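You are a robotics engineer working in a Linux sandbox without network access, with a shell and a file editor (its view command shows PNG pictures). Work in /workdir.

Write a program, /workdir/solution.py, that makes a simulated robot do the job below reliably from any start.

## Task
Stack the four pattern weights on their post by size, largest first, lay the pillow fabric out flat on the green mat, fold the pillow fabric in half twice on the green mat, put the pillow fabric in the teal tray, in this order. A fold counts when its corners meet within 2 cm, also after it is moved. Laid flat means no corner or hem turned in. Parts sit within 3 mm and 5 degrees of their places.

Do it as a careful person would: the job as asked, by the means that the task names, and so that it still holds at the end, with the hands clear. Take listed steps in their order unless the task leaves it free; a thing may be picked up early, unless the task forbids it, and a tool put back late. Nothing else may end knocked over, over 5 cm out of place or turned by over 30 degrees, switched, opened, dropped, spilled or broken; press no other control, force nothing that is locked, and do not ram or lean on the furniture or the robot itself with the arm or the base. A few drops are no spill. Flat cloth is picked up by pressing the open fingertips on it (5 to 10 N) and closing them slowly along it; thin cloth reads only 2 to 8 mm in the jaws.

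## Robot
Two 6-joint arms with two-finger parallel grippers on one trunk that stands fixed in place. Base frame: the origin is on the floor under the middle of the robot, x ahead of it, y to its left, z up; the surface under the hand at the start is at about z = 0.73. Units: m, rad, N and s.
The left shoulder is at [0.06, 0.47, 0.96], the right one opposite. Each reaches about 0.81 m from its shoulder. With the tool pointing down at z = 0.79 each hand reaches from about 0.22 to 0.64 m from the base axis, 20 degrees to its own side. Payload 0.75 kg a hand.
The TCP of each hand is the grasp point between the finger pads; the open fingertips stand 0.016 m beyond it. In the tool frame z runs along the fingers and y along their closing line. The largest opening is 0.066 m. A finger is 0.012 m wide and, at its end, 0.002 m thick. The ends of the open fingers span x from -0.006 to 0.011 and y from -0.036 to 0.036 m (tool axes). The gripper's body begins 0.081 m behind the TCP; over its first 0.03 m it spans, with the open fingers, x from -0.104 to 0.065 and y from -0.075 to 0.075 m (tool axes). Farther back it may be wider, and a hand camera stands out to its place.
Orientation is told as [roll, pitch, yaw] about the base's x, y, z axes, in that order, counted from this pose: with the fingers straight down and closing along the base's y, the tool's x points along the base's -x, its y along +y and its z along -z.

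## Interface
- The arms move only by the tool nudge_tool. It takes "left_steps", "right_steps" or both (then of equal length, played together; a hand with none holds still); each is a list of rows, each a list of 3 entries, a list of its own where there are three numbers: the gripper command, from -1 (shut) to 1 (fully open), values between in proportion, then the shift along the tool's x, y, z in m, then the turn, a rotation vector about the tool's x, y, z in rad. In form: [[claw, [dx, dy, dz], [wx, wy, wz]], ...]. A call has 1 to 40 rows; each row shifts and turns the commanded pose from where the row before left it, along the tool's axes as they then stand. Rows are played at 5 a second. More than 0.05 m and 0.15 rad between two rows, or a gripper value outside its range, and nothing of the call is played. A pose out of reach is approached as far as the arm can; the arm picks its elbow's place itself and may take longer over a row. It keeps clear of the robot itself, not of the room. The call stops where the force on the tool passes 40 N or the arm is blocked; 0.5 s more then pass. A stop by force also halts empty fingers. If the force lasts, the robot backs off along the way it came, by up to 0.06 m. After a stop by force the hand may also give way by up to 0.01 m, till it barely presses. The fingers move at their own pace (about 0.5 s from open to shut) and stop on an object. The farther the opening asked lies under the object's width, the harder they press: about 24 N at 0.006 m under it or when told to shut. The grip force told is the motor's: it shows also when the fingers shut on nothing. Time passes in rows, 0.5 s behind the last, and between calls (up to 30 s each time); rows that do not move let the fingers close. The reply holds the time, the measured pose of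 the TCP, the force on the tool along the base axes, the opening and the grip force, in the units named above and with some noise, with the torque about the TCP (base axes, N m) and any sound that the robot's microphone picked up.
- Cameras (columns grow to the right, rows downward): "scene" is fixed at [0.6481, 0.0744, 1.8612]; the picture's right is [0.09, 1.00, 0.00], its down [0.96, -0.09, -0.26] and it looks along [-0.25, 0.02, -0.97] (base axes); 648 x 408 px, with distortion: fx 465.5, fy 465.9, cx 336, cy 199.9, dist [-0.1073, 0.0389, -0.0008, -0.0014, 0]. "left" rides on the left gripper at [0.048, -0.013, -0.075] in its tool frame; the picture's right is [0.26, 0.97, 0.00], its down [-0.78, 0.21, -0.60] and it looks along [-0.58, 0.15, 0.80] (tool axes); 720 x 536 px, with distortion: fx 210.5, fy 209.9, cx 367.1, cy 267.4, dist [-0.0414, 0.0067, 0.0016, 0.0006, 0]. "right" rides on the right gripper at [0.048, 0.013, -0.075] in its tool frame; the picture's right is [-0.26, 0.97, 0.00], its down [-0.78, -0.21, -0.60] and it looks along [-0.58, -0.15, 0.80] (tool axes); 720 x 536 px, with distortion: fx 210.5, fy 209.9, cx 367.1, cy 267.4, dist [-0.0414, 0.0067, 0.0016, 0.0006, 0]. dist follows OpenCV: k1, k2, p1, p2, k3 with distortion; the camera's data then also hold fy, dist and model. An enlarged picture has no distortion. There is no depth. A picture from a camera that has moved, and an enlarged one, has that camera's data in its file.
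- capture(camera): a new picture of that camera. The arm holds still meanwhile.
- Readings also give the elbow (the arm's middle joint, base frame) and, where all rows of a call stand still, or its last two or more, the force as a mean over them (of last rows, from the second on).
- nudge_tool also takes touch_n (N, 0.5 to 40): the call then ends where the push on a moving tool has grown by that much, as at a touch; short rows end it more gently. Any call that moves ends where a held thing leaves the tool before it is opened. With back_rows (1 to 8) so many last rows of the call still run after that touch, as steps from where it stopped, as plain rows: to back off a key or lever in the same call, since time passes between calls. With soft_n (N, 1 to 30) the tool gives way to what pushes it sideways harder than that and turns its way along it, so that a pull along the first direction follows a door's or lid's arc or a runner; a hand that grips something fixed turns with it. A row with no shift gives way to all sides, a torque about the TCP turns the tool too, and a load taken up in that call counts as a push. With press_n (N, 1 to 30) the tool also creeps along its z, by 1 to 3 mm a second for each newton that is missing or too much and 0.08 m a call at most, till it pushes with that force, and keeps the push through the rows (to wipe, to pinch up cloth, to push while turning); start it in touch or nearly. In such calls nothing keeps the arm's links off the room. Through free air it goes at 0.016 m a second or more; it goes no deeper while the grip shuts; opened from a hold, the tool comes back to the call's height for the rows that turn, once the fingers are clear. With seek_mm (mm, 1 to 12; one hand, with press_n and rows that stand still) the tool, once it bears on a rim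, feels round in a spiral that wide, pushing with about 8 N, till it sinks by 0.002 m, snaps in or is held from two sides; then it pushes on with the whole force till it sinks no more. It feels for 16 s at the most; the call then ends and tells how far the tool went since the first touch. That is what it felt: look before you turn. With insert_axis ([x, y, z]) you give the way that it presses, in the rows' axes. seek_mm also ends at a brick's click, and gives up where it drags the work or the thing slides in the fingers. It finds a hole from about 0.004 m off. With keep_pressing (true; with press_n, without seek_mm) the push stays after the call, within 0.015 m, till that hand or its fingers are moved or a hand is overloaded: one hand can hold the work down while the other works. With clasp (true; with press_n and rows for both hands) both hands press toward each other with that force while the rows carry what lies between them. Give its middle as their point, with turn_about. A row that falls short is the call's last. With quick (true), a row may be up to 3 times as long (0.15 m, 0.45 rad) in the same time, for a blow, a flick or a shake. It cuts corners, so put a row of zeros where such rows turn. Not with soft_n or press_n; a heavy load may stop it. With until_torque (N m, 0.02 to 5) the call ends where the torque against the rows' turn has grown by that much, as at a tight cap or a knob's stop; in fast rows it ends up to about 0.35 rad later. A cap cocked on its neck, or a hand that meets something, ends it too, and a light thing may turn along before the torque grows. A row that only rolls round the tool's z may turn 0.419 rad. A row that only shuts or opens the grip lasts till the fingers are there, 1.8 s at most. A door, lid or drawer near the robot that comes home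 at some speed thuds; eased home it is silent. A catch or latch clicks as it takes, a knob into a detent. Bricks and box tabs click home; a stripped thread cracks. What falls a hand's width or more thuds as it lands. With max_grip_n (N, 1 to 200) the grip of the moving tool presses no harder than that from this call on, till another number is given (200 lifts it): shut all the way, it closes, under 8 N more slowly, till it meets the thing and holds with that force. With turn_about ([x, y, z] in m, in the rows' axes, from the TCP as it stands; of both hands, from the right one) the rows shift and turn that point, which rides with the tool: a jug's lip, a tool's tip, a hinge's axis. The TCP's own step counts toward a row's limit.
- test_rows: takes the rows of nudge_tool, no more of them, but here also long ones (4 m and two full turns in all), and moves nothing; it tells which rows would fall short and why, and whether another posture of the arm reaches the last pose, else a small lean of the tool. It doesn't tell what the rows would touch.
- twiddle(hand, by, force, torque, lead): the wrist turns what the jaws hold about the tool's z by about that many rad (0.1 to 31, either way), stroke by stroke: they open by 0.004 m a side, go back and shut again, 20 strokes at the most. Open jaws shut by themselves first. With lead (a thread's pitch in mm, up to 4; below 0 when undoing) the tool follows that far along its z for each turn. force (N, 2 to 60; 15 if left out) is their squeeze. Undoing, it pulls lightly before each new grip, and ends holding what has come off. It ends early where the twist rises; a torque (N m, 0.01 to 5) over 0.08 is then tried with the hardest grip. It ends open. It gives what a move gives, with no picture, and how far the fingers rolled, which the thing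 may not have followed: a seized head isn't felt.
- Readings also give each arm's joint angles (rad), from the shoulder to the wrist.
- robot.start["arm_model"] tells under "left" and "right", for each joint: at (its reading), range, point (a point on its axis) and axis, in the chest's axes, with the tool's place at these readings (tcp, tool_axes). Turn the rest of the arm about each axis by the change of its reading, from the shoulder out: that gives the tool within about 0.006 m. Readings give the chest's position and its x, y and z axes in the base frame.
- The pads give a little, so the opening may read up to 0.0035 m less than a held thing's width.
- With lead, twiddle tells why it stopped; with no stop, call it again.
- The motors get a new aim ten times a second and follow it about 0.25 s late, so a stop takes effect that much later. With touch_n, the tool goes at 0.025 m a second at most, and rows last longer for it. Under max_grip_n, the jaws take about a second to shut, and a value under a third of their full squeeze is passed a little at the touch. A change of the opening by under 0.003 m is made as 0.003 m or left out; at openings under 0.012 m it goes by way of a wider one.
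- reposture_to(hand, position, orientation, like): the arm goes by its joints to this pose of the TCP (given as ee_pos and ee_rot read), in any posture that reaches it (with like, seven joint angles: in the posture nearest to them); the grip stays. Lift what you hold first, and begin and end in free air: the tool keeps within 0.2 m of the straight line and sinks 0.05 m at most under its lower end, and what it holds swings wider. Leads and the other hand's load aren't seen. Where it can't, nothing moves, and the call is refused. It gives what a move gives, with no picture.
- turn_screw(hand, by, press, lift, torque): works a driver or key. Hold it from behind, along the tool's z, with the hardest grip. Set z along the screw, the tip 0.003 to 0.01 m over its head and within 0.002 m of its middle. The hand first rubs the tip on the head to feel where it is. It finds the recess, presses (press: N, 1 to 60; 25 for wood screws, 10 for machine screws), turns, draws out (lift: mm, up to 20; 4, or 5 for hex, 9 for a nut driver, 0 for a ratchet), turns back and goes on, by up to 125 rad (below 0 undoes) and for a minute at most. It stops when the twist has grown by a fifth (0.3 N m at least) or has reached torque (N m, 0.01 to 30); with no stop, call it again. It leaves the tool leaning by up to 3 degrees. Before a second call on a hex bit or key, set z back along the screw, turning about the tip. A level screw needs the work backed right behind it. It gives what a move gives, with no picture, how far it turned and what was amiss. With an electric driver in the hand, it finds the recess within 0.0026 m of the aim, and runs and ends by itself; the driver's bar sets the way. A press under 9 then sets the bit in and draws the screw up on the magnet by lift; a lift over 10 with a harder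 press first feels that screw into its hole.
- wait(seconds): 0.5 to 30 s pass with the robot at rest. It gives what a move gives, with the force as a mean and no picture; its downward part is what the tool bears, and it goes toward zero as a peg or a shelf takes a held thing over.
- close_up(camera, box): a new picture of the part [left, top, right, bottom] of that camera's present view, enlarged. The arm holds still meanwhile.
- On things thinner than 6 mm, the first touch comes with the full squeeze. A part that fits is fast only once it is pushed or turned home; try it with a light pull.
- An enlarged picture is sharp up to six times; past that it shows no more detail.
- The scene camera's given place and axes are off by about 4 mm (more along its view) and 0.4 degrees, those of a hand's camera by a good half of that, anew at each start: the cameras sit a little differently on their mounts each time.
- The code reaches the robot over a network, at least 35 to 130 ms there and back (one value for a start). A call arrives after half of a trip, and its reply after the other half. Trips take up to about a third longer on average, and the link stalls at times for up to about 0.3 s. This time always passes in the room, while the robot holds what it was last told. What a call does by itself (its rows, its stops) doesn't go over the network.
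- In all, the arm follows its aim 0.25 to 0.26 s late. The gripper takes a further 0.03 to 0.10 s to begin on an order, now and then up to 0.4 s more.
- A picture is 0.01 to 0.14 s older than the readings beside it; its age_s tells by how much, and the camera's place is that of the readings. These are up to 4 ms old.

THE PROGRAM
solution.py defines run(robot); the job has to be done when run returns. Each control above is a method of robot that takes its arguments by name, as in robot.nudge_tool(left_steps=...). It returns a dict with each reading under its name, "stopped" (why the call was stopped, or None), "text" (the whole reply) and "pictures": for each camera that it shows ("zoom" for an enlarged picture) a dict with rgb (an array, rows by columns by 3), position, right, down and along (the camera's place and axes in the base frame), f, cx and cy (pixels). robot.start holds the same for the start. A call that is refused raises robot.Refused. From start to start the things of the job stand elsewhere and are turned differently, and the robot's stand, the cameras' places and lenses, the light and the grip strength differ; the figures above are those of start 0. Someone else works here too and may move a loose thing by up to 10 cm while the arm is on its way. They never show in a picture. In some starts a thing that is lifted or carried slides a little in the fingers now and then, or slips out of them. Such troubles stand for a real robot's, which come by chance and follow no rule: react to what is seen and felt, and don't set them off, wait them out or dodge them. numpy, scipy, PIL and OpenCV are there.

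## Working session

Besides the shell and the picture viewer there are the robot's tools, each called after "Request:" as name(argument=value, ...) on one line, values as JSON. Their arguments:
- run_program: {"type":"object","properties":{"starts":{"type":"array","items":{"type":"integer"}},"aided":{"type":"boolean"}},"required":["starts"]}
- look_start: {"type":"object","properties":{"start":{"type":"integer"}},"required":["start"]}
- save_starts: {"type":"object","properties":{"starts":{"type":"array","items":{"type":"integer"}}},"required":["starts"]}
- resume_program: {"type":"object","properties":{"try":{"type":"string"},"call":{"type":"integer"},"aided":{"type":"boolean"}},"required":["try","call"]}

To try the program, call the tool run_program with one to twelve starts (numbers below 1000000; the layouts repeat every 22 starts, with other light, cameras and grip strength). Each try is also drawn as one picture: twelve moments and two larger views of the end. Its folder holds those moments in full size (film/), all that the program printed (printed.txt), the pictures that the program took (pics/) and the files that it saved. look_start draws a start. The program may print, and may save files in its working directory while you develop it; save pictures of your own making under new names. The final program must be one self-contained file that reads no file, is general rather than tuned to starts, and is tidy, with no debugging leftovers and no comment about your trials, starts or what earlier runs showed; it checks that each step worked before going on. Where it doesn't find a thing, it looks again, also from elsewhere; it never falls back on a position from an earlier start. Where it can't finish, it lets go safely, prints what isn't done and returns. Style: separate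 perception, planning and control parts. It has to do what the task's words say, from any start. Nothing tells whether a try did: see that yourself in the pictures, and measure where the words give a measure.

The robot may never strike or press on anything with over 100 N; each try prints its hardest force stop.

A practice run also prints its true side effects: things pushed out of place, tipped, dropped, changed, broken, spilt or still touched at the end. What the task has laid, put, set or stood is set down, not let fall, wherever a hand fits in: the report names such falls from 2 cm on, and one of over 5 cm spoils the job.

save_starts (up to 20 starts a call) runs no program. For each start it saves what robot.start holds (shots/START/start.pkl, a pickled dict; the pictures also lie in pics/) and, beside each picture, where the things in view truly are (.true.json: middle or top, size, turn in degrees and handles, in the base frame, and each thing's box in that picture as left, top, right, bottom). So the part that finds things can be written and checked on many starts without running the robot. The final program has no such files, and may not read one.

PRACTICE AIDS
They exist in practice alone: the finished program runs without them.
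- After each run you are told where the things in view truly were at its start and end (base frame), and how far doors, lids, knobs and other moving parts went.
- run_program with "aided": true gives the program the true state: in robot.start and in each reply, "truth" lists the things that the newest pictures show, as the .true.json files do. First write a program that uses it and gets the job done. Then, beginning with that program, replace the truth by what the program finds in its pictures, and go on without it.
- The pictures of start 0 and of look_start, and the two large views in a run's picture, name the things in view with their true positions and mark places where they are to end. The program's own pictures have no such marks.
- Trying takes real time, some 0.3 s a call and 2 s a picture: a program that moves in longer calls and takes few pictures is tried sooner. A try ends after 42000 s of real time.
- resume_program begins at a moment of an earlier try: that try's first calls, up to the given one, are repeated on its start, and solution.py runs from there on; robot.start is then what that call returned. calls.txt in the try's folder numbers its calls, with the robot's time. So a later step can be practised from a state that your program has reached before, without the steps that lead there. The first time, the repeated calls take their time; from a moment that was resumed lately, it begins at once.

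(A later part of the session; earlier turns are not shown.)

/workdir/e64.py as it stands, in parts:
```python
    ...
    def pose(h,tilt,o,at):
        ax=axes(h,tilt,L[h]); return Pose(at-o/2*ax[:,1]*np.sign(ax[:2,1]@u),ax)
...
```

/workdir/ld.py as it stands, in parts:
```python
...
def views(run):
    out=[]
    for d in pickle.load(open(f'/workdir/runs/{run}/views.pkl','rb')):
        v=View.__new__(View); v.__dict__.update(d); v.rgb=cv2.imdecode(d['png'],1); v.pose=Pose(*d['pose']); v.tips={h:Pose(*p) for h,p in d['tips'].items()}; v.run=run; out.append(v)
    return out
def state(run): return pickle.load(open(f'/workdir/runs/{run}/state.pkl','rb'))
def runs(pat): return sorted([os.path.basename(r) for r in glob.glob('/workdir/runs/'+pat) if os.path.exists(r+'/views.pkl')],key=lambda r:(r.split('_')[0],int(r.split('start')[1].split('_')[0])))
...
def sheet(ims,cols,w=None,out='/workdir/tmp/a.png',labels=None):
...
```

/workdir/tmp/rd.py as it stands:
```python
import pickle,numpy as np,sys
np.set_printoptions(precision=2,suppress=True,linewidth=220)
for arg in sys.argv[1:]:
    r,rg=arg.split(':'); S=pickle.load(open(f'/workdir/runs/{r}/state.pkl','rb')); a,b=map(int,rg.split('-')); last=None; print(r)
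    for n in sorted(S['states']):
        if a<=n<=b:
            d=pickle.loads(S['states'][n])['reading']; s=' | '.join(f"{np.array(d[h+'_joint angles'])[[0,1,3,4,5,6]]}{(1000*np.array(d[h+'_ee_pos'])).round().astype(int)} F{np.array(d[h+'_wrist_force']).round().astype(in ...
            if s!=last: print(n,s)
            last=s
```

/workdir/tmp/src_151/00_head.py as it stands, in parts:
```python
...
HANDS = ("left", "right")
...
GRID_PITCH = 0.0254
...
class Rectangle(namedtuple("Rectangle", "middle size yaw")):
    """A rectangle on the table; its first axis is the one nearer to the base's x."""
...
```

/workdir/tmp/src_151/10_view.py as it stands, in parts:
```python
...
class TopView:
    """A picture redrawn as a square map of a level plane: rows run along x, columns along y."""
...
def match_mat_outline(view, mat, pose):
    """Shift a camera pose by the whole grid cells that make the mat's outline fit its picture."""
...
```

```bash
cd /workdir && python3 tmp/rd.py 150_start54:198-202 151_start60:163-165 151_start60:174-176 151_start60:185-187 151_start60:559-561 151_start61:473-476 151_start62:647-650 151_start58:286-289| cut -c1-190; grep -n "'green mat'" -r runs/150_start54/*.txt | head -2 | cut -c1-200; python3 - <<'E'
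import pickle
for r in '150_start54 151_start60 151_start63'.split():
    S=pickle.load(open(f'/workdir/runs/{r}/state.pkl','rb')); print(S['keep']['mat'],S['keep']['off'])
E
```

```text
150_start54
198 [0.99 0.56 1.88 0.29 0.38 2.29][300  68 764] F[1 0 2] o55.1 | [ 0.95  0.59  1.86  0.59  0.41 -1.15][297 -59 760] F[1 1 2] o53.8
199 [0.99 0.6  1.87 0.3  0.36 2.28][300  68 751] F[-1  2 10] o55.0 | [ 0.96  0.63  1.86  0.64  0.39 -1.2 ][295 -58 747] F[ 0 -2  8] o53.9
200 [0.99 0.6  1.87 0.3  0.36 2.28][300  67 751] F[-3  5 13] o55.0 | [ 0.96  0.63  1.86  0.66  0.37 -1.22][296 -56 746] F[-1 -3 12] o53.6
201 [1.   0.6  1.85 0.29 0.4  2.24][294  63 751] F[ 2 -3  1] o28.6 | [ 0.97  0.64  1.84  0.63  0.41 -1.23][291 -52 747] F[-4 -5  8] o27.2
202 [0.94 0.6  1.81 0.31 0.42 2.24][326  66 763] F[ 1 -2 -2] o3.4 | [ 0.9   0.63  1.8   0.61  0.44 -1.18][324 -59 758] F[ 0  0 -4] o2.5
151_start60
163 [0.98 0.59 1.89 0.21 0.45 2.81][294  90 747] F[-2  5 15] o53.8 | [ 0.84  0.63  1.78  0.68  0.49 -1.53][339 -67 762] F[-1  0 -3] o2.3
164 [0.98 0.59 1.89 0.21 0.45 2.81][294  90 747] F[-2  9 23] o53.8 | [ 0.84  0.63  1.78  0.68  0.49 -1.53][339 -67 762] F[-1  1 -2] o2.3
165 [1.01 0.59 1.87 0.25 0.5  2.73][276  83 747] F[-3  6  9] o8.2 | [ 0.84  0.63  1.78  0.68  0.5  -1.53][339 -67 763] F[ 0 -1  0] o2.3
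151_start60
174 [0.97 0.59 1.89 0.22 0.44 2.8 ][298  92 747] F[ 2 -1 13] o53.3 | [ 0.84  0.63  1.78  0.68  0.5  -1.53][339 -67 763] F[0 0 0] o2.3
175 [0.97 0.59 1.89 0.22 0.44 2.79][298  92 747] F[ 0  2 19] o53.3 | [ 0.84  0.63  1.78  0.68  0.5  -1.53][339 -67 763] F[0 0 1] o2.3
176 [1.   0.59 1.87 0.27 0.49 2.71][280  84 747] F[-2  4  6] o5.7 | [ 0.84  0.63  1.78  0.68  0.5  -1.53][339 -67 763] F[-1  1  0] o2.3
151_start60
185 [0.98 0.58 1.9  0.21 0.45 2.81][293  94 747] F[-1  2 10] o53.3 | [ 0.84  0.63  1.78  0.68  0.5  -1.53][339 -67 763] F[0 1 0] o2.3
186 [0.98 0.58 1.9  0.21 0.45 2.8 ][293  94 747] F[-4  9 20] o53.6 | [ 0.84  0.63  1.78  0.68  0.5  -1.53][339 -67 763] F[ 0 -1  0] o2.3
187 [1.   0.59 1.89 0.25 0.49 2.74][276  87 747] F[-2  4  8] o15.3 | [ 0.84  0.63  1.78  0.68  0.5  -1.53][339 -67 763] F[ 0 -1  0] o2.3
151_start60
559 [1.01 0.58 1.9  0.13 0.43 3.04][285  88 746] F[-2  3 18] o55.2 | [ 0.83  0.64  1.82  0.74  0.52 -1.71][324 -80 749] F[-3 -6 11] o53.8
560 [1.01 0.58 1.9  0.13 0.43 3.04][285  88 746] F[-6  9 21] o55.2 | [ 0.83  0.64  1.82  0.74  0.52 -1.71][324 -80 749] F[-2 -6 12] o54.0
561 [1.04 0.59 1.89 0.19 0.46 2.93][268  78 746] F[-2  5  5] o9.0 | [ 0.82  0.69  1.72  0.68  0.56 -1.67][341 -67 749] F[3 3 3] o2.3
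151_start61
473 [0.99 0.58 1.85 0.27 0.45 2.29][296  72 760] F[ 2 -1  2] o54.2 | [ 0.88  0.63  1.79  0.66  0.44 -1.26][332 -56 764] F[ 2  2 -1] o3.6
474 [0.98 0.61 1.85 0.28 0.44 2.29][295  73 748] F[ 0  0 10] o54.2 | [ 0.88  0.63  1.79  0.66  0.44 -1.26][332 -56 764] F[ 1  1 -1] o3.6
475 [0.98 0.61 1.85 0.29 0.44 2.27][296  73 748] F[-1  4 16] o54.2 | [ 0.88  0.63  1.79  0.66  0.44 -1.26][332 -56 764] F[ 2  1 -2] o3.6
476 [0.99 0.62 1.83 0.28 0.46 2.27][292  70 747] F[ 2 -2  0] o32.5 | [ 0.88  0.63  1.79  0.66  0.44 -1.26][332 -56 764] F[-1 -1  0] o3.6
151_start62
647 [0.85 0.46 1.59 0.04 1.05 0.76][355 119 861] F[-9  4 16] o39.5 | [0.96 1.06 0.53 0.01 1.58 1.08][392  11 850] F[  7  -4 -14] o65.7
650 [0.88 0.46 1.65 0.05 1.06 0.71][334 126 850] F[-3  4  0] o39.5 | [0.99 0.98 0.74 0.02 1.49 1.03][364   8 838] F[ -5 -10   0] o66.1
151_start58
286 [ 0.9   0.46  1.65 -0.04  1.04  0.74][342 128 849] F[-3 -4 -1] o40.6 | [ 1.01  1.05  0.59 -0.06  1.56  1.02][377  13 838] F[20 25 -6] o66.1
289 [ 0.91  0.33  1.73 -0.04  1.09  0.64][320 145 884] F[-3  3  0] o40.6 | [ 1.03  0.83  0.99 -0.05  1.44  0.82][338 -22 845] F[-2 -3 -2] o66.1
(array([0.52231207, 0.02832446]), array([0.42, 0.52]), np.float64(-0.009090567222930975)) [-0.00268793  0.00332446  0.        ]
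(array([ 0.469, -0.027]), array([0.42, 0.52]), np.float64(0.0)) [-0.006 -0.002  0.   ]
(array([ 0.48200037, -0.02505521]), array([0.42, 0.52]), np.float64(0.006896442376125683)) [ 7.00036621e-03 -5.52062988e-05  0.00000000e+00]
```

```bash
cd /workdir && cat > tmp/sc.py <<'E'
import pickle,numpy as np,sys,glob
np.set_printoptions(precision=2,suppress=True,linewidth=220)
for r in sorted(sum((glob.glob(f'/workdir/runs/{n}_start*') for n in sys.argv[1:]),[])):
    S=pickle.load(open(f'{r}/state.pkl','rb')); N=sorted(S['states']); R={n:pickle.loads(S['states'][n])['reading'] for n in N}
    for i in range(3,len(N)-1):
        a,b,c=R[N[i-1]],R[N[i]],R[N[i+1]]; s=''
        for h in ('left','right'):
            if 0.0515<a[h+'_opening']<0.057 and b[h+'_opening']<0.04 and a[h+'_ee_pos'][2]<0.757 and a[h+'_ee_pos'][0]<0.36 and abs(a[h+'_ee_pos'][1])<0.13:
                its=sum(R[N[i-k]][h+'_ee_pos'][2]<0.756 for k in (1,2,3))
                s+=f" | {h[0]} x{1000*a[h+'_ee_pos'][0]:.0f} z{1000*a[h+'_ee_pos'][2]:.0f} q6 {a[h+'_joint angles'][6]:.1f} its{its} F{np.array(a[h+'_wrist_force']).round().astype(int)} adv {1000*(b[h+'_ee_pos'][0]-a[h+'_ee_pos'][0]):.0f} F{np.array(b[h+'_wrist_force']).round().astype(int)} o{1000*c[h+'_opening']:.1f}"
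        if s: print(r.split('/')[-1][-2:],N[i],s,'STOP' if b['stopped'] else '')
E
python3 tmp/sc.py 150 151
```

```text
45 191  | l x301 z748 q6 2.2 its2 F[-1  2 19] adv 22 F[-4  4 11] o5.2 | r x292 z751 q6 -1.3 its2 F[-4 -8 15] adv 24 F[-5 -3  8] o2.6 
45 200  | l x298 z749 q6 2.2 its1 F[-1  1 12] adv 24 F[-2  1  4] o2.2 STOP
46 155  | l x299 z752 q6 2.2 its2 F[-3  8 20] adv 23 F[-4  2 11] o6.4 | r x280 z750 q6 -1.0 its2 F[ -4 -11  18] adv 24 F[-5 -2 10] o2.4 
46 165  | l x296 z752 q6 2.2 its2 F[-4  9 20] adv 25 F[-4  3 10] o3.3 
47 181  | l x305 z749 q6 2.1 its1 F[ 3 -1 13] adv 23 F[-6  3 10] o3.7 | r x293 z747 q6 -0.9 its1 F[-3 -6 14] adv 22 F[-5 -2 10] o2.7 
49 208  | l x305 z745 q6 2.3 its2 F[-5 12 20] adv 23 F[-5  4 10] o13.7 | r x300 z750 q6 -1.2 its2 F[-3 -8 17] adv 21 F[-5 -4 10] o2.6 
49 218  | l x302 z745 q6 2.3 its2 F[-7  9 21] adv 29 F[-3  3 11] o3.8 
50 178  | l x287 z745 q6 2.3 its2 F[-2  7 19] adv 24 F[-4  2 12] o4.3 | r x268 z746 q6 -1.2 its2 F[-2 -5 13] adv 24 F[-5 -3 10] o2.3 
51 140  | l x313 z755 q6 2.1 its1 F[ 3 -1 11] adv 23 F[-3  2  8] o3.8 | r x292 z749 q6 -1.1 its1 F[-4 -8 17] adv 24 F[-5 -4 10] o2.5 
52 230  | l x286 z744 q6 2.4 its3 F[-3  8 20] adv 24 F[-2  1 10] o4.8 | r x285 z749 q6 -1.3 its2 F[-3 -6 12] adv 24 F[-5 -3  7] o2.7 
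54 201  | l x300 z751 q6 2.3 its2 F[-3  5 13] adv -6 F[ 2 -3  1] o3.4 | r x296 z746 q6 -1.2 its2 F[-1 -3 12] adv -5 F[-4 -5  8] o2.5 STOP
55 159  | l x313 z750 q6 2.2 its2 F[-5  9 19] adv 25 F[-4  2  9] o2.4 | r x308 z754 q6 -1.3 its2 F[-4 -6 15] adv 24 F[-5 -2  8] o2.4 
56 202  | l x281 z746 q6 2.3 its2 F[-2  6 14] adv 26 F[-4  3 11] o2.3 | r x296 z748 q6 -1.2 its2 F[-3 -5 10] adv 21 F[-5 -4 11] o2.5 
57 152  | l x301 z741 q6 2.1 its3 F[-4 10 20] adv 24 F[-4  2 12] o3.5 | r x287 z754 q6 -1.1 its2 F[-3 -8 13] adv 24 F[-5 -2 10] o8.2 
57 161  | r x284 z754 q6 -1.2 its1 F[ -4 -10  16] adv 25 F[-4 -3  8] o1.9 
57 169  | r x290 z754 q6 -1.1 its1 F[-2 -7 12] adv 22 F[-4 -4  8] o1.9 
57 177  | r x286 z754 q6 -1.2 its1 F[-4 -8 16] adv 24 F[-4 -3  8] o1.9 
57 188  | r x289 z754 q6 -1.2 its1 F[-4 -8 14] adv 23 F[-5 -4  9] o1.9 
58 209  | l x301 z747 q6 2.2 its2 F[-5  8 20] adv 24 F[-5  2 12] o3.2 | r x293 z745 q6 -1.1 its3 F[ -4 -12  21] adv 23 F[-3 -1  8] o2.3 
58 502  | l x305 z747 q6 2.2 its2 F[-3  7 16] adv 26 F[-4  4  9] o2.3 | r x300 z746 q6 -1.1 its3 F[ -4 -11  19] adv 22 F[-4 -3  7] o2.9 
58 792  | l x294 z748 q6 2.5 its1 F[-4  4 15] adv 26 F[-3  3 10] o2.6 | r x302 z746 q6 -1.4 its1 F[-1 -4  8] adv 24 F[-4 -2  8] o3.5 
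59 184  | l x299 z748 q6 2.2 its2 F[-4  8 18] adv 26 F[-3  0 10] o5.0 | r x294 z748 q6 -1.2 its2 F[-3 -9 18] adv 24 F[-4 -1  9] o2.9 
59 598  | l x297 z748 q6 2.2 its2 F[-4  8 20] adv 26 F[-4  3 10] o2.7 | r x293 z748 q6 -1.2 its2 F[-3 -7 15] adv 23 F[-4 -2  8] o9.0 
59 607  | r x291 z748 q6 -1.2 its1 F[-4 -8 14] adv 26 F[-3 -3  7] o3.2 
60 153  | l x295 z747 q6 2.8 its2 F[-6 10 26] adv -17 F[-3  5  9] o1.9 | r x314 z749 q6 -1.6 its2 F[4 2 9] adv 9 F[3 3 2] o2.3 STOP
60 165  | l x294 z747 q6 2.8 its2 F[-2  9 23] adv -18 F[-3  6  9] o1.7 STOP
60 176  | l x298 z747 q6 2.8 its2 F[ 0  2 19] adv -18 F[-2  4  6] o2.1 STOP
60 187  | l x293 z747 q6 2.8 its2 F[-4  9 20] adv -17 F[-2  4  8] o2.5 STOP
60 561  | l x285 z746 q6 3.0 its2 F[-6  9 21] adv -17 F[-2  5  5] o1.7 | r x324 z749 q6 -1.7 its2 F[-2 -6 12] adv 17 F[3 3 3] o2.3 STOP
60 573  | l x284 z746 q6 3.0 its2 F[ 0  4 15] adv -14 F[-22  11  21] o1.5 
60 583  | l x289 z746 q6 3.0 its2 F[-3  5 19] adv -16 F[-23  12  23] o1.9 
60 593  | l x284 z746 q6 3.0 its2 F[-5 10 19] adv -14 F[-20   7  20] o1.1 
60 603  | l x288 z746 q6 3.0 its2 F[-4  9 18] adv -16 F[-23  15  25] o1.5 
61 166  | l x299 z747 q6 2.0 its2 F[-4  6 18] adv 23 F[-4  4 12] o3.8 | r x286 z750 q6 -1.0 its2 F[ -4 -11  18] adv 22 F[-5 -4 10] o4.0 
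61 446  | l x296 z748 q6 2.3 its2 F[-3  7 20] adv 26 F[0 0 3] o2.3 | r x304 z750 q6 -1.3 its2 F[-1 -6 16] adv 21 F[-2 -2  4] o3.8 STOP
61 458  | l x294 z748 q6 2.3 its2 F[-2  7 18] adv 27 F[-4  2 11] o2.1 
61 467  | l x299 z748 q6 2.3 its2 F[-3  6 16] adv 25 F[-4  4 11] o2.1 
61 476  | l x296 z748 q6 2.3 its2 F[-1  4 16] adv -3 F[ 2 -2  0] o1.9 STOP
61 485  | l x300 z748 q6 2.3 its1 F[ 0  2 14] adv 23 F[-6  5 10] o2.1 
62 164  | l x301 z750 q6 2.2 its1 F[ 0  5 14] adv 23 F[-4  4  9] o4.6 | r x294 z752 q6 -1.2 its1 F[ -5 -10  16] adv 23 F[-4 -2  9] o10.3 
62 175  | r x291 z752 q6 -1.2 its1 F[ -4 -10  17] adv 25 F[-5 -3 10] o2.3 
62 544  | l x291 z749 q6 2.4 its2 F[-1  4 18] adv 24 F[-4  1 10] o4.6 | r x306 z752 q6 -1.5 its2 F[-4 -8 14] adv 24 F[-5 -4 10] o2.3 
63 150  | l x283 z749 q6 2.6 its1 F[-1  3 16] adv -15 F[1 0 5] o2.8 | r x303 z750 q6 -1.6 its1 F[ -5 -10  16] adv 18 F[2 2 3] o3.2 STOP
64 273  | l x303 z744 q6 2.2 its3 F[-3  6 19] adv 23 F[-5  3 13] o4.8 | r x297 z751 q6 -1.3 its2 F[ -8 -13  19] adv 28 F[-3 -3  9] o2.3 
64 557  | l x307 z744 q6 2.3 its3 F[-5 11 20] adv 24 F[-2  0  9] o2.5 | r x309 z751 q6 -1.3 its2 F[ -6 -12  19] adv 24 F[-5 -3 10] o4.2 
65 837  | l x291 z752 q6 2.2 its2 F[ 0  2 14] adv 24 F[-6  4  9] o2.7 | r x291 z750 q6 -1.0 its2 F[-1 -5 15] adv 23 F[-3 -3 10] o3.5 
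65 1084  | l x298 z752 q6 2.1 its2 F[-6 11 23] adv 25 F[-5  4 11] o2.6 | r x289 z750 q6 -0.9 its2 F[ -4 -11  18] adv 23 F[-3 -3 10] o3.8 
66 741  | l x305 z747 q6 2.0 its2 F[-3  4 22] adv 24 F[-3  0 11] o2.3 | r x291 z747 q6 -0.8 its2 F[ -3 -10  17] adv 21 F[-5 -3 10] o4.0 
67 231  | l x289 z748 q6 2.2 its1 F[ 0  1 10] adv 21 F[-5  4 11] o6.6 | r x270 z751 q6 -1.1 its1 F[ 2 -2 12] adv 21 F[-5 -3 10] o2.4 
67 240  | l x286 z748 q6 2.2 its1 F[-4  9 19] adv 25 F[-5  3 11] o3.3 
68 138  | l x309 z752 q6 2.2 its2 F[-5  8 21] adv 25 F[-5  2 11] o3.5 | r x290 z750 q6 -1.1 its2 F[ -3 -10  15] adv 25 F[-4 -3  9] o2.6 
```

```bash
cd /workdir && grep -E "^\[(15[0-4]|16[3-6]|57[1-4]|58[1-4]) " runs/151_start60/log.txt | cut -c1-230; echo; grep -E "^\[(19[89]|20[0-2]) " runs/150_start54/log.txt | cut -c1-230;  echo; grep -E "^\[(14[89]|150) " runs/151_start63/log.txt | cut -c1-230; echo;  grep -E "^\[(47[4-6]) " runs/151_start61/log.txt | cut -c1-230; grep -n "def where" -A8 dev.py
```

```text
[151 220s 712r]    left [0.2819 0.0412 0.7323] err [-1.3 -3.   4. ] [-0.5 -0.  -0.2] F [-2.6, 2.1, 14.4] o 0.0552 q [0.97 0.59 1.89 0.22 0.45 2.79]
[151 220s 712r]    right [ 0.3073 -0.0733  0.7335] err [3.  4.2 4.4] [ 0.4  0.1 -0.8] F [2.7, 1.5, 10.0] o 0.0533 q [ 0.88  0.62  1.87  0.77  0.43 -1.58]
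[152 220s 716r]    left [0.2821 0.0409 0.7323] err [-1.2 -3.3  6.2] [-0.4 -0.2 -0.5] F [-6.5, 10.0, 26.5] o 0.0556 q [0.97 0.59 1.89 0.22 0.45 2.79]
[153 222s 725r]    >> nudge_tool ['stopped in row 5 (left hand): the force on the tool passed its limit at 52 N (the readings are from after the stop); the commanded pose is now the measured one']
[153 222s 725r] STOP stopped in row 5 (left hand): the force on the tool passed its limit at 52 N (the readings are from after the stop); the commanded pose is now the measured one
[154 224s 734r] PINCHED left 0.0019
[163 231s 770r]    left [0.2815 0.0405 0.7323] err [ 2.6 -2.1  4. ] [-0.4 -0.3 -0.2] F [-1.6, 5.3, 14.6] o 0.0538 q [0.98 0.59 1.89 0.21 0.45 2.81]
[164 232s 774r]    left [0.2816 0.0404 0.7323] err [ 2.7 -2.2  6.2] [-0.4 -0.3 -0.3] F [-2.2, 9.2, 22.9] o 0.0538 q [0.98 0.59 1.89 0.21 0.45 2.8 ]
[165 234s 783r]    >> nudge_tool ['stopped in row 7 (left hand): the force on the tool passed its limit at 47 N (the readings are from after the stop); the commanded pose is now the measured one']
[165 234s 783r] STOP stopped in row 7 (left hand): the force on the tool passed its limit at 47 N (the readings are from after the stop); the commanded pose is now the measured one
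[166 236s 790r] PINCHED left 0.0017
[571 816s 3357r]    left [0.2708 0.0375 0.732 ] err [ 1.9 -1.6  3.9] [-0.6 -0.3  0.2] F [2.2, -1.6, 12.5] o 0.0544 q [1.01 0.58 1.91 0.14 0.42 3.03]
[572 817s 3360r]    left [0.2707 0.0373 0.732 ] err [ 1.9 -1.7  6.3] [-0.7 -0.3  0.1] F [-0.2, 3.8, 14.8] o 0.0542 q [1.01 0.58 1.91 0.15 0.42 3.02]
[574 820s 3377r] PINCHED left 0.0015
[581 827s 3408r]    left [0.2761 0.037  0.7322] err [ 0.8 -2.2  4.1] [-0.6 -0.3  0.2] F [-0.7, 2.6, 15.6] o 0.0538 q [1.01 0.58 1.9  0.13 0.43 3.03]
[582 828s 3411r]    left [0.2761 0.0366 0.7322] err [ 0.8 -2.6  6.3] [-0.7 -0.3 -0.3] F [-2.9, 5.0, 19.2] o 0.054 q [1.01 0.58 1.9  0.14 0.43 3.01]
[584 832s 3427r] PINCHED left 0.0019

[199 297s 1030r]    left [0.3012 0.0746 0.7322] err [ 1.2 -0.7  3.5] [-0.3 -0.3 -0.2] F [-0.9, 1.8, 10.3] o 0.055 q [0.99 0.6  1.87 0.3  0.36 2.28]
[199 297s 1030r]    right [ 0.2938 -0.0467  0.7321] err [2.6 1.3 3.8] [ 0.2 -0.5  0.4] F [0.4, -2.1, 8.2] o 0.0539 q [ 0.96  0.63  1.86  0.64  0.39 -1.2 ]
[200 298s 1035r]    left [0.3017 0.0742 0.7321] err [ 1.7 -1.2  5.7] [-0.3 -0.3 -0.2] F [-2.7, 5.0, 12.9] o 0.055 q [0.99 0.6  1.87 0.3  0.36 2.28]
[200 298s 1035r]    right [ 0.2949 -0.0447  0.7318] err [3.7 3.3 5.8] [ 0.7 -0.9  0.4] F [-1.4, -2.6, 12.0] o 0.0536 q [ 0.96  0.63  1.86  0.67  0.37 -1.23]
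[201 299s 1045r]    >> nudge_tool ['stopped in row 4 (left hand): the force on the tool passed its limit at 47 N (the readings are from after the stop); the commanded pose is now the measured one']
[201 299s 1045r] STOP stopped in row 4 (left hand): the force on the tool passed its limit at 47 N (the readings are from after the stop); the commanded pose is now the measured one
[202 302s 1059r] PINCHED left 0.0034

[149 214s 728r]    left [0.2864 0.0486 0.733 ] err [ 0.6 -2.8  4.5] [-0.5 -0.3  0.1] F [-0.8, 3.0, 16.1] o 0.0545 q [1.01 0.56 1.95 0.24 0.36 2.65]
[149 214s 728r]    right [ 0.307  -0.067   0.7336] err [ 1.6 -0.2  4.8] [ 0.6 -0.1  0.1] F [-4.8, -9.7, 16.1] o 0.0528 q [ 0.89  0.61  1.89  0.79  0.44 -1.58]
[150 216s 739r]    >> nudge_tool ['stopped in row 7 (left hand): the force on the tool passed its limit at 47 N (the readings are from after the stop); the commanded pose is now the measured one']
[150 216s 739r] STOP stopped in row 7 (left hand): the force on the tool passed its limit at 47 N (the readings are from after the stop); the commanded pose is now the measured one

[474 743s 2771r]    left [0.3    0.0549 0.7329] err [ 0.9 -1.2  4.6] [-0.3  0.   0.2] F [0.1, 0.4, 9.9] o 0.0542 q [0.99 0.61 1.85 0.28 0.44 2.29]
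[475 744s 2775r]    left [0.3001 0.0548 0.7329] err [ 0.9 -1.4  6.1] [-0.5  0.2  0. ] F [-0.9, 4.5, 15.8] o 0.0542 q [0.98 0.61 1.85 0.29 0.44 2.27]
[476 745s 2783r]    >> nudge_tool ['stopped in row 4 (left hand): the force on the tool passed its limit at 40 N (the readings are from after the stop); the commanded pose is now the measured one']
[476 745s 2783r] STOP stopped in row 4 (left hand): the force on the tool passed its limit at 40 N (the readings are from after the stop); the commanded pose is now the measured one
38:def where(rig, *hands):
39-    for h in hands or HANDS:
40-        t, g = rig.tip(h), rig.goal(h)
41-        log('  ', h, t.point, 'err', (1000 * (t.point - g.point)).round(1), np.degrees(turn_vector(t.axes @ g.axes.T)).round(1), 'F', rig.reading[h + '_wrist_force'], 'o', rig.opening(h), 'q', rig.angles(h).round(2))
42-def fab():
43-    f = Spy.truth.get('pillow fabric')
44-    if f: log('   fabric', f['own_corners'], 'open', f['lies_open'], 'top', f['top_z'], {k: v for k, v in f.items() if k not in ('name', 'corners', 'own_corners', 'lies_open', 'top_z', 'centre')}); return np.array(f['own_corners'])
45-def off_truth(name, p):
46-    name = {0.058: 'large', 0.05: 'medium', 0.042: 'small', 0.034: 'tiny'}[name] + ' pattern weight' if not isinstance(name, str) else {'basket': 'remnant basket', 'weight tray': 'pattern weight tray'}.get(name, name)
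```

```bash
cd /workdir && H=1 python3 tmp/hv.py 151 4 60:154,155,166,574,584 63:151,152 150:54:203,204 151:61:477,478 68:140,141
```

```text
(no output)
```

View /workdir/tmp/a.png

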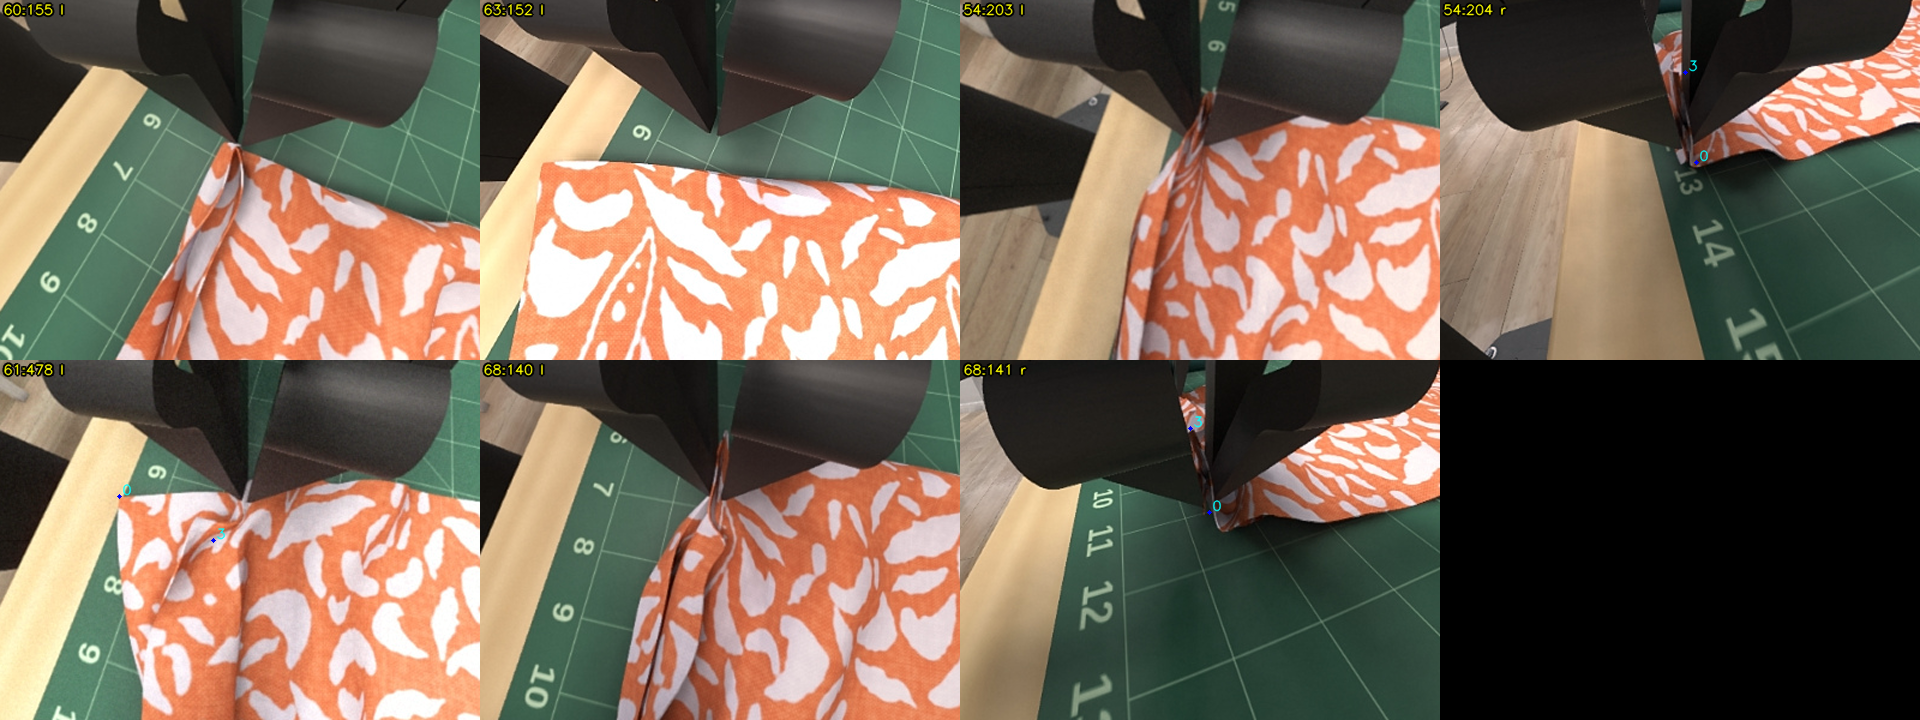

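```bash
cd /workdir && cat ld.py | head -50; sed -n 1,58p src/30_arm.py; grep -n "def camera_pose_on_mat" -A32 src/10_view.py; grep -n "def relate" -A14 dev.py
```

```text
import os; os.environ['OMP_NUM_THREADS']='1'
import pickle, glob, json, sys, time
from core import *
from PIL import Image
np.set_printoptions(precision=4,suppress=True,linewidth=220)
def views(run):
    out=[]
    for d in pickle.load(open(f'/workdir/runs/{run}/views.pkl','rb')):
        v=View.__new__(View); v.__dict__.update(d); v.rgb=cv2.imdecode(d['png'],1); v.pose=Pose(*d['pose']); v.tips={h:Pose(*p) for h,p in d['tips'].items()}; v.run=run; out.append(v)
    return out
def state(run): return pickle.load(open(f'/workdir/runs/{run}/state.pkl','rb'))
def runs(pat): return sorted([os.path.basename(r) for r in glob.glob('/workdir/runs/'+pat) if os.path.exists(r+'/views.pkl')],key=lambda r:(r.split('_')[0],int(r.split('start')[1].split('_')[0])))
def start(i): return pickle.load(open(f'/workdir/shots/{i}/start.pkl','rb'))
def sheet(ims,cols,w=None,out='/workdir/tmp/a.png',labels=None):
    ims=[np.uint8(i*255) if i.dtype==bool else i for i in ims]
    ims=[np.ascontiguousarray(np.dstack([i]*3) if i.ndim==2 else i) for i in ims]
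    if w: ims=[cv2.resize(i,(w,int(i.shape[0]*w/i.shape[1])),interpolation=cv2.INTER_AREA if w<i.shape[1] else cv2.INTER_CUBIC) for i in ims]
    H=max(i.shape[0] for i in ims); W=max(i.shape[1] for i in ims); M=np.zeros((H*((len(ims)+cols-1)//cols),W*cols,3),np.uint8)
    for k,i in enumerate(ims):
        i=i.copy()
        if labels:
            for c,t in (((0,0,0),3),((255,255,0),1)): cv2.putText(i,str(labels[k]),(3,14),0,0.45,c,t,cv2.LINE_AA)
        M[H*(k//cols):H*(k//cols)+i.shape[0],W*(k%cols):W*(k%cols)+i.shape[1]]=i
    Image.fromarray(M).save(out)
def truth(i):
    out={}
    for p in glob.glob(f'/workdir/shots/{i}/pics/*true.json'):
        T=json.load(open(p)); T=[v for v in T.values() if isinstance(v,list)][0]; out.update({t['name']:t for t in T})
    return out
def rig0(i):
    class R: pass
    r=R(); r.start=start(i); return Rig(r)
# ======================================================================== planning

class ArmModel:
    """One arm's kinematics, both as its motors read and as it truly stands."""

    JOINTS = [0, 1, 3, 4, 5, 6]
    LEAST_ELBOW_BEND = 0.45
    LEAST_WRIST_BEND = 0.1
    STIFFNESS = np.array([400.0, 400.0, 400.0, 100.0, 100.0, 10.0])  # N m / rad
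    # Expected size of each error: joint zeros, sag per lever, base shift and turn, camera shift and turn.
    ERROR_SIZES = np.repeat([0.015, 0.05, 0.02, 0.01, 0.015, 0.002, 0.003], [3, 3, 6, 3, 3, 3, 3])

    def __init__(self, told, chest):
        self.zero = np.array(told["at"])[self.JOINTS]
        self.limits = np.array(told["range"])[self.JOINTS].T + [[0.025], [-0.025]]
        self.limits[0, 2] = self.LEAST_ELBOW_BEND
        self.pivots = chest.point + np.array(told["point"])[self.JOINTS] @ chest.axes.T
        self.spindles = unit(np.array(told["axis"])[self.JOINTS] @ chest.axes.T)
        self.tool = Pose(chest.point + chest.axes @ told["tcp"],
                         turn(turn_vector(chest.axes @ np.array(told["tool_axes"]).T)))
        self.shoulder = self.pivots[1]
        self.hand_length = length(self.tool.point - self.pivots[4]) + FINGERTIP[2]
        self.errors = np.zeros(len(self.ERROR_SIZES))
        self.mount = None
        self.sightings = []

    def chain(self, angles):
        """The TCP as the motors read it, with each joint's pivot and axis."""
        axes, shift, pivots, spindles = np.eye(3), np.zeros(3), [], []
        for pivot, spindle, angle in zip(self.pivots, self.spindles, angles - self.zero):
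            pivots.append(axes @ pivot + shift)
            spindles.append(axes @ spindle)
            axes = axes @ turn(spindle * angle)
            shift = pivots[-1] - axes @ pivot
        return Pose(axes @ self.tool.point + shift, axes @ self.tool.axes), np.array(pivots), np.array(spindles)

    def read_pose(self, angles):
        return self.chain(angles)[0]

    def tip_pose(self, angles, errors=None):
        """The true pose of the point between the fingertips."""
        errors = self.errors if errors is None else errors
        tool, pivots, spindles = self.chain(angles)
        arms = (tool.point + pivots[4]) / 2 - pivots
        levers = spindles[:, 1] * arms[:, 0] - spindles[:, 0] * arms[:, 1]
        tool = self.read_pose(angles + errors[:6] + errors[6:12] * levers)
        base = turn(errors[15:18])
        tip = tool.point + tool.axes @ FINGERTIP
        return Pose(self.shoulder + errors[12:15] + base @ (tip - self.shoulder), base @ tool.axes)

    def camera_pose(self, angles, errors=None):
        errors = self.errors if errors is None else errors
        tip = self.tip_pose(angles, errors)
        return Pose(tip.point + tip.axes @ (self.mount.point + errors[18:21]),
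                    tip.axes @ turn(errors[21:]) @ self.mount.axes)

    def calibrate(self, angles, camera):
        """Add one true pose of the hand's camera, and fit the errors to all poses so far."""
149:def camera_pose_on_mat(view, mat, far_off=False):
150-    """The camera's true pose, from the grid in its picture and its rough pose; None if unclear.
151-
152-    far_off: the rough pose may be wrong by several degrees and by whole cells."""
153-    pixels, along = grid_line_pixels(view.rgb)
154-    if len(pixels) < 400:
155-        return None
156-    mat_axes = turn(mat.yaw * UP)
157-    rays = view.rays(pixels) @ mat_axes
158-    normals = unit(np.cross(rays, view.rays(pixels + along) @ mat_axes))
159-    swing = np.zeros(3)
160-    for scale in (0.08, 0.03) if far_off else ():
161-        swing = least_squares(lambda w: np.abs(normals @ turn(w).T)[:, :2].min(1), swing,
162-                              loss="arctan", f_scale=scale).x
163-    slant = np.abs(normals @ turn(swing).T)[:, :2]
164-    keep = (slant.min(1) < 0.1) & (rays[:, 2] < -0.45)
165-    rays, axis = rays[keep], slant[keep].argmax(1)
166-    if np.bincount(axis, minlength=2).min() < 100:
167-        return None
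168-
169-    def in_cells(guess):
170-        places = hit_level(guess[3:], rays @ turn(guess[:3]).T)
171-        return places[np.arange(len(axis)), axis] / GRID_PITCH - 0.5
172-
173-    def miss(guess):
174-        off_line = (in_cells(guess) + 0.5) % 1 - 0.5
175-        return off_line * GRID_PITCH * rays[:, 2] ** 2 * view.focal[0] / (guess[5] - TABLE_Z)
176-
177-    def phases(guess):
178-        waves = np.exp(2j * np.pi * in_cells(guess))
179-        return np.array([waves[axis == k].mean() for k in (0, 1)])
180-
181-    rough = mat.local(view.pose.point)
151:def relate():
152-    if not Spy.truth: return
153-    C=TC3(); k=np.argsort(C[:,0]); mv=sorted(k[:2],key=lambda i:C[i,2]); low=mv[0]; st=sorted(k[2:],key=lambda i:abs(i-low)==2)
154-    KEEP['rel']=[(st[1],st[0]),(mv[1],st[0]),(mv[0],st[0])]; log('NOTE near',ss(C[mv[0]]-C[mv[1]]))
155-def shot(rig,h):
156-    if not Spy.truth: return
157-    rig.hand_view(h); C=TC3(); log('NOTE',*[ss(C[a]-C[b]) for a,b in KEEP['rel'][1:]])
158-
159-def note_gap(corner,Q):
160-    loc=lambda q:1000*np.r_[corner.axes@(q[:2]-Q[1,:2]),q[2]-TABLE_Z]; wide=lambda C:round(1000*length(C[:,None]-C[None]).max())
161-    if Spy.truth: C=TC3()/1000+KEEP['off']; log('NOTE gap',wide(Q),ss(loc(Q[0])),'true',wide(C),ss([loc(c) for c in C]))
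162-    else: log('NOTE gap',wide(Q),ss([loc(c) for c in Q]))
```

```bash
cd /workdir && sed -n 181,209p src/10_view.py; cat > tmp/cal.py <<'E'
import sys; sys.path.insert(0,'/workdir')
from ld import *
ims=[];lab=[]
for r in sys.argv[1:]:
    V=views(r); mat=Rectangle(*state(r)['keep']['mat'])
    for h in (None,'left','right'):
        v=[v for v in V if v.hand==h][0 if h else 1]
        t=TopView(v,mat.middle,0.3,0.001); im=t.rgb.copy()
        cv2.polylines(im,[np.int32((mat.corners-t.origin)/t.step)[:,::-1]],True,(255,0,0),1); ims.append(im[60:540]); lab.append(f'{r} {h}')
sheet(ims,3,labels=lab)
E
python3 tmp/cal.py 151_start60 151_start63; grep -E "^\[[0-9]+ [0-9]+s [0-9]+r\] (left|right) " runs/151_start60/log.txt | head -20 | cut -c1-150
```

```text
    rough = mat.local(view.pose.point)
    guess = max((np.r_[swing, rough, view.pose.point[2] + rise] for rise in np.arange(-0.02, 0.02, 0.001)),
                key=lambda option: np.abs(phases(option)).sum())
    guess[3:5] -= np.angle(phases(guess)) / (2 * np.pi) * GRID_PITCH
    for scale in (2.0, 0.7):
        guess = least_squares(miss, guess, loss="arctan", f_scale=scale, x_scale="jac", max_nfev=60).x
    if np.mean(np.abs(miss(guess)) < 0.7) < 0.75 or length(guess[:3]) > 0.25:
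        return None
    axes = mat_axes @ turn(guess[:3]) @ mat_axes.T @ view.pose.axes
    guess[3:5] -= np.round((guess[3:5] - rough) / GRID_PITCH) * GRID_PITCH
    pose = Pose(np.r_[mat.place(guess[3:5]), guess[5]], axes)
    return match_mat_outline(view, mat, pose) if far_off else pose


def match_mat_outline(view, mat, pose):
    """Shift a camera pose by the whole grid cells that make the mat's outline fit its picture."""
    rows, columns = np.mgrid[2:view.size[1]:5, 2:view.size[0]:5].reshape(2, -1)
    rays = view.rays(np.c_[columns, rows]) @ view.pose.axes @ pose.axes.T
    green, wood = (hit_level(pose.point, rays[test(view.rgb)[rows, columns] & (rays[:, 2] < -0.3)])
                   for test in (mat_coloured, wood_coloured))

    def misfit(shift):
        wrong = np.sum(mat.depth(green + shift) < -0.003) + np.sum(mat.depth(wood + shift) > 0.003)
        return wrong + 10 * length(shift) / GRID_PITCH

    shift = min((mat.axes @ cells * GRID_PITCH for cells in product((-1, 0, 1), repeat=2)), key=misfit)
    return Pose(pose.point + np.r_[shift, 0], pose.axes)


[7 7s 9r] left None
[8 7s 10r] right (array([-5.7, -6.1,  0.5]), array([-1.01,  1.96,  0.62]))
[10 9s 13r] left (array([-14.2, -29.6,  -3.4]), array([ -0.42,  -4.68, -12.2 ]))
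[11 9s 14r] right (array([ 1.2,  1.5, -0.1]), array([-0.01,  0.19,  0.02]))
[13 12s 18r] left (array([-3.7,  5.7, -0.6]), array([ 0.21, -0.44,  0.06]))
[14 12s 20r] right (array([2.2, 2.4, 0.4]), array([ 0.17, -0.08, -0.03]))
[16 14s 23r] left (array([-1.4,  1.5, -1. ]), array([ 0.22, -0.25,  0.13]))
[17 14s 25r] right (array([-1.4, -0.3, -0.4]), array([0.12, 0.08, 0.24]))
[19 17s 28r] left (array([0.5, 0.2, 0.3]), array([ 0.35, -0.06, -0.01]))
[20 17s 29r] right (array([-0.7, -0.2, -0.4]), array([0.  , 0.03, 0.05]))
[22 20s 33r] left (array([0.3, 0.3, 0.2]), array([-0.08,  0.03,  0.04]))
[23 20s 34r] right (array([-0.2,  0.6, -0.7]), array([ 0.08,  0.05, -0.03]))
[25 22s 36r] left (array([ 0.3, -0.3,  0.1]), array([-0.14, -0.14,  0.05]))
[26 22s 38r] right (array([0.2, 0.5, 0.5]), array([ 0.04, -0.05,  0.02]))
[28 24s 40r] left (array([-0.6, -0.2,  0.4]), array([-0.04, -0.01,  0.06]))
[29 24s 42r] right (array([ 0.4, -0. ,  0.4]), array([-0.11, -0.06,  0.07]))
[31 26s 45r] left (array([-0.2,  0.7,  0.5]), array([-0.02, -0.01, -0.02]))
[32 26s 46r] right (array([0.3, 0.5, 0.1]), array([ 0.11,  0.1 , -0.01]))
[34 29s 49r] left (array([ 0.3, -0.1,  0.4]), array([ 0.07, -0.03,  0.04]))
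[35 29s 50r] right (array([-0. ,  0. ,  0.1]), array([-0.08, -0.01, -0.04]))
```

View /workdir/tmp/a.png

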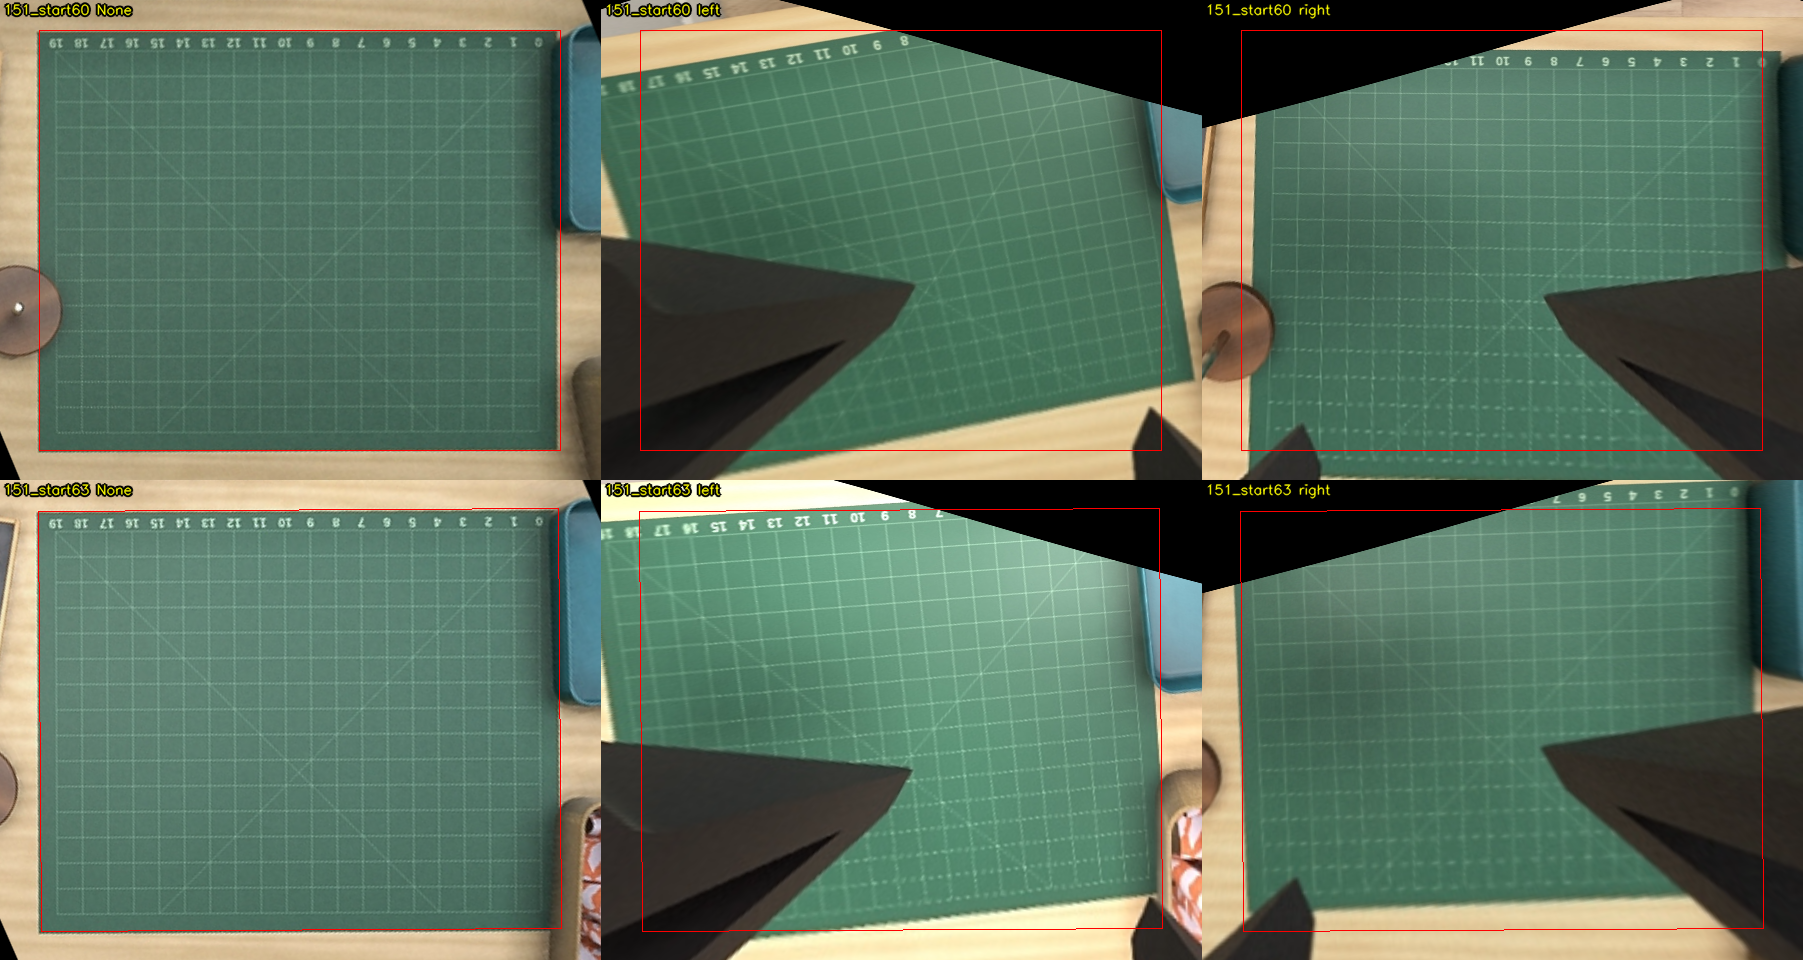

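```bash
cd /workdir && cat > tmp/cal2.py <<'E'
import sys; sys.path.insert(0,'/workdir')
from ld import *
from multiprocessing import Pool
def one(r):
    V=views(r); mat=Rectangle(*state(r)['keep']['mat']); out=[]
    for h in HANDS:
        for k in (4,9):
            v=[v for v in V if v.hand==h][k]
            out.append(np.round((match_mat_outline(v,mat,v.pose).point-v.pose.point)[:2]/GRID_PITCH).astype(int).tolist())
    return r,out
if __name__=='__main__':
    for r,o in Pool(4).map(one,runs('150_*')+runs('151_*')): print(r,o)
    ims=[];lab=[]
    for r in ('151_start60','151_start63'):
        V=views(r); mat=Rectangle(*state(r)['keep']['mat'])
        for h,k in ((None,1),('left',9),('left',4)):
            v=[v for v in V if v.hand==h][k]
            t=TopView(v,mat.middle,0.3,0.001); im=t.rgb.copy()
            cv2.polylines(im,[np.int32((mat.corners-t.origin)/t.step)[:,::-1]],True,(255,0,0),1); ims.append(im[60:540]); lab.append(f'{r} {h}')
    sheet(ims,3,labels=lab)
E
python3 tmp/cal2.py
```

```text
150_start45 [[0, 0], [0, 0], [0, 0], [0, 0]]
150_start46 [[0, 0], [0, 0], [0, 0], [0, 0]]
150_start47 [[0, 0], [0, 0], [0, 0], [0, 0]]
150_start48 [[0, 0], [0, 0], [0, 0], [0, 0]]
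150_start49 [[0, 0], [0, 0], [0, 0], [0, 0]]
150_start50 [[0, 0], [0, 0], [0, 0], [0, 0]]
150_start51 [[0, 0], [0, 0], [0, 0], [0, 0]]
150_start52 [[0, 0], [0, 0], [0, 0], [0, 0]]
150_start53 [[0, 0], [0, 0], [0, 0], [0, 0]]
150_start54 [[0, 0], [0, 0], [0, 0], [0, 0]]
150_start55 [[0, 0], [0, 0], [0, 0], [0, 0]]
150_start56 [[0, 0], [0, 0], [0, 0], [0, 0]]
151_start57 [[0, 0], [0, 0], [0, 0], [0, 0]]
151_start58 [[0, 0], [0, 0], [0, 0], [0, 0]]
151_start59 [[0, 0], [0, 0], [0, 0], [0, 0]]
151_start60 [[0, 1], [0, 1], [0, 0], [0, 0]]
151_start61 [[0, 0], [0, 0], [0, 0], [0, 0]]
151_start62 [[0, 0], [0, 0], [0, 0], [0, 0]]
151_start63 [[0, 1], [0, 1], [0, 0], [0, 0]]
151_start64 [[0, 0], [0, 0], [0, 0], [0, 0]]
151_start65 [[0, 0], [0, 0], [0, 0], [0, 0]]
151_start66 [[0, 0], [0, 0], [0, 0], [0, 0]]
151_start67 [[0, 0], [0, 0], [0, 0], [0, 0]]
151_start68 [[0, 0], [0, 0], [0, 0], [0, 0]]
```

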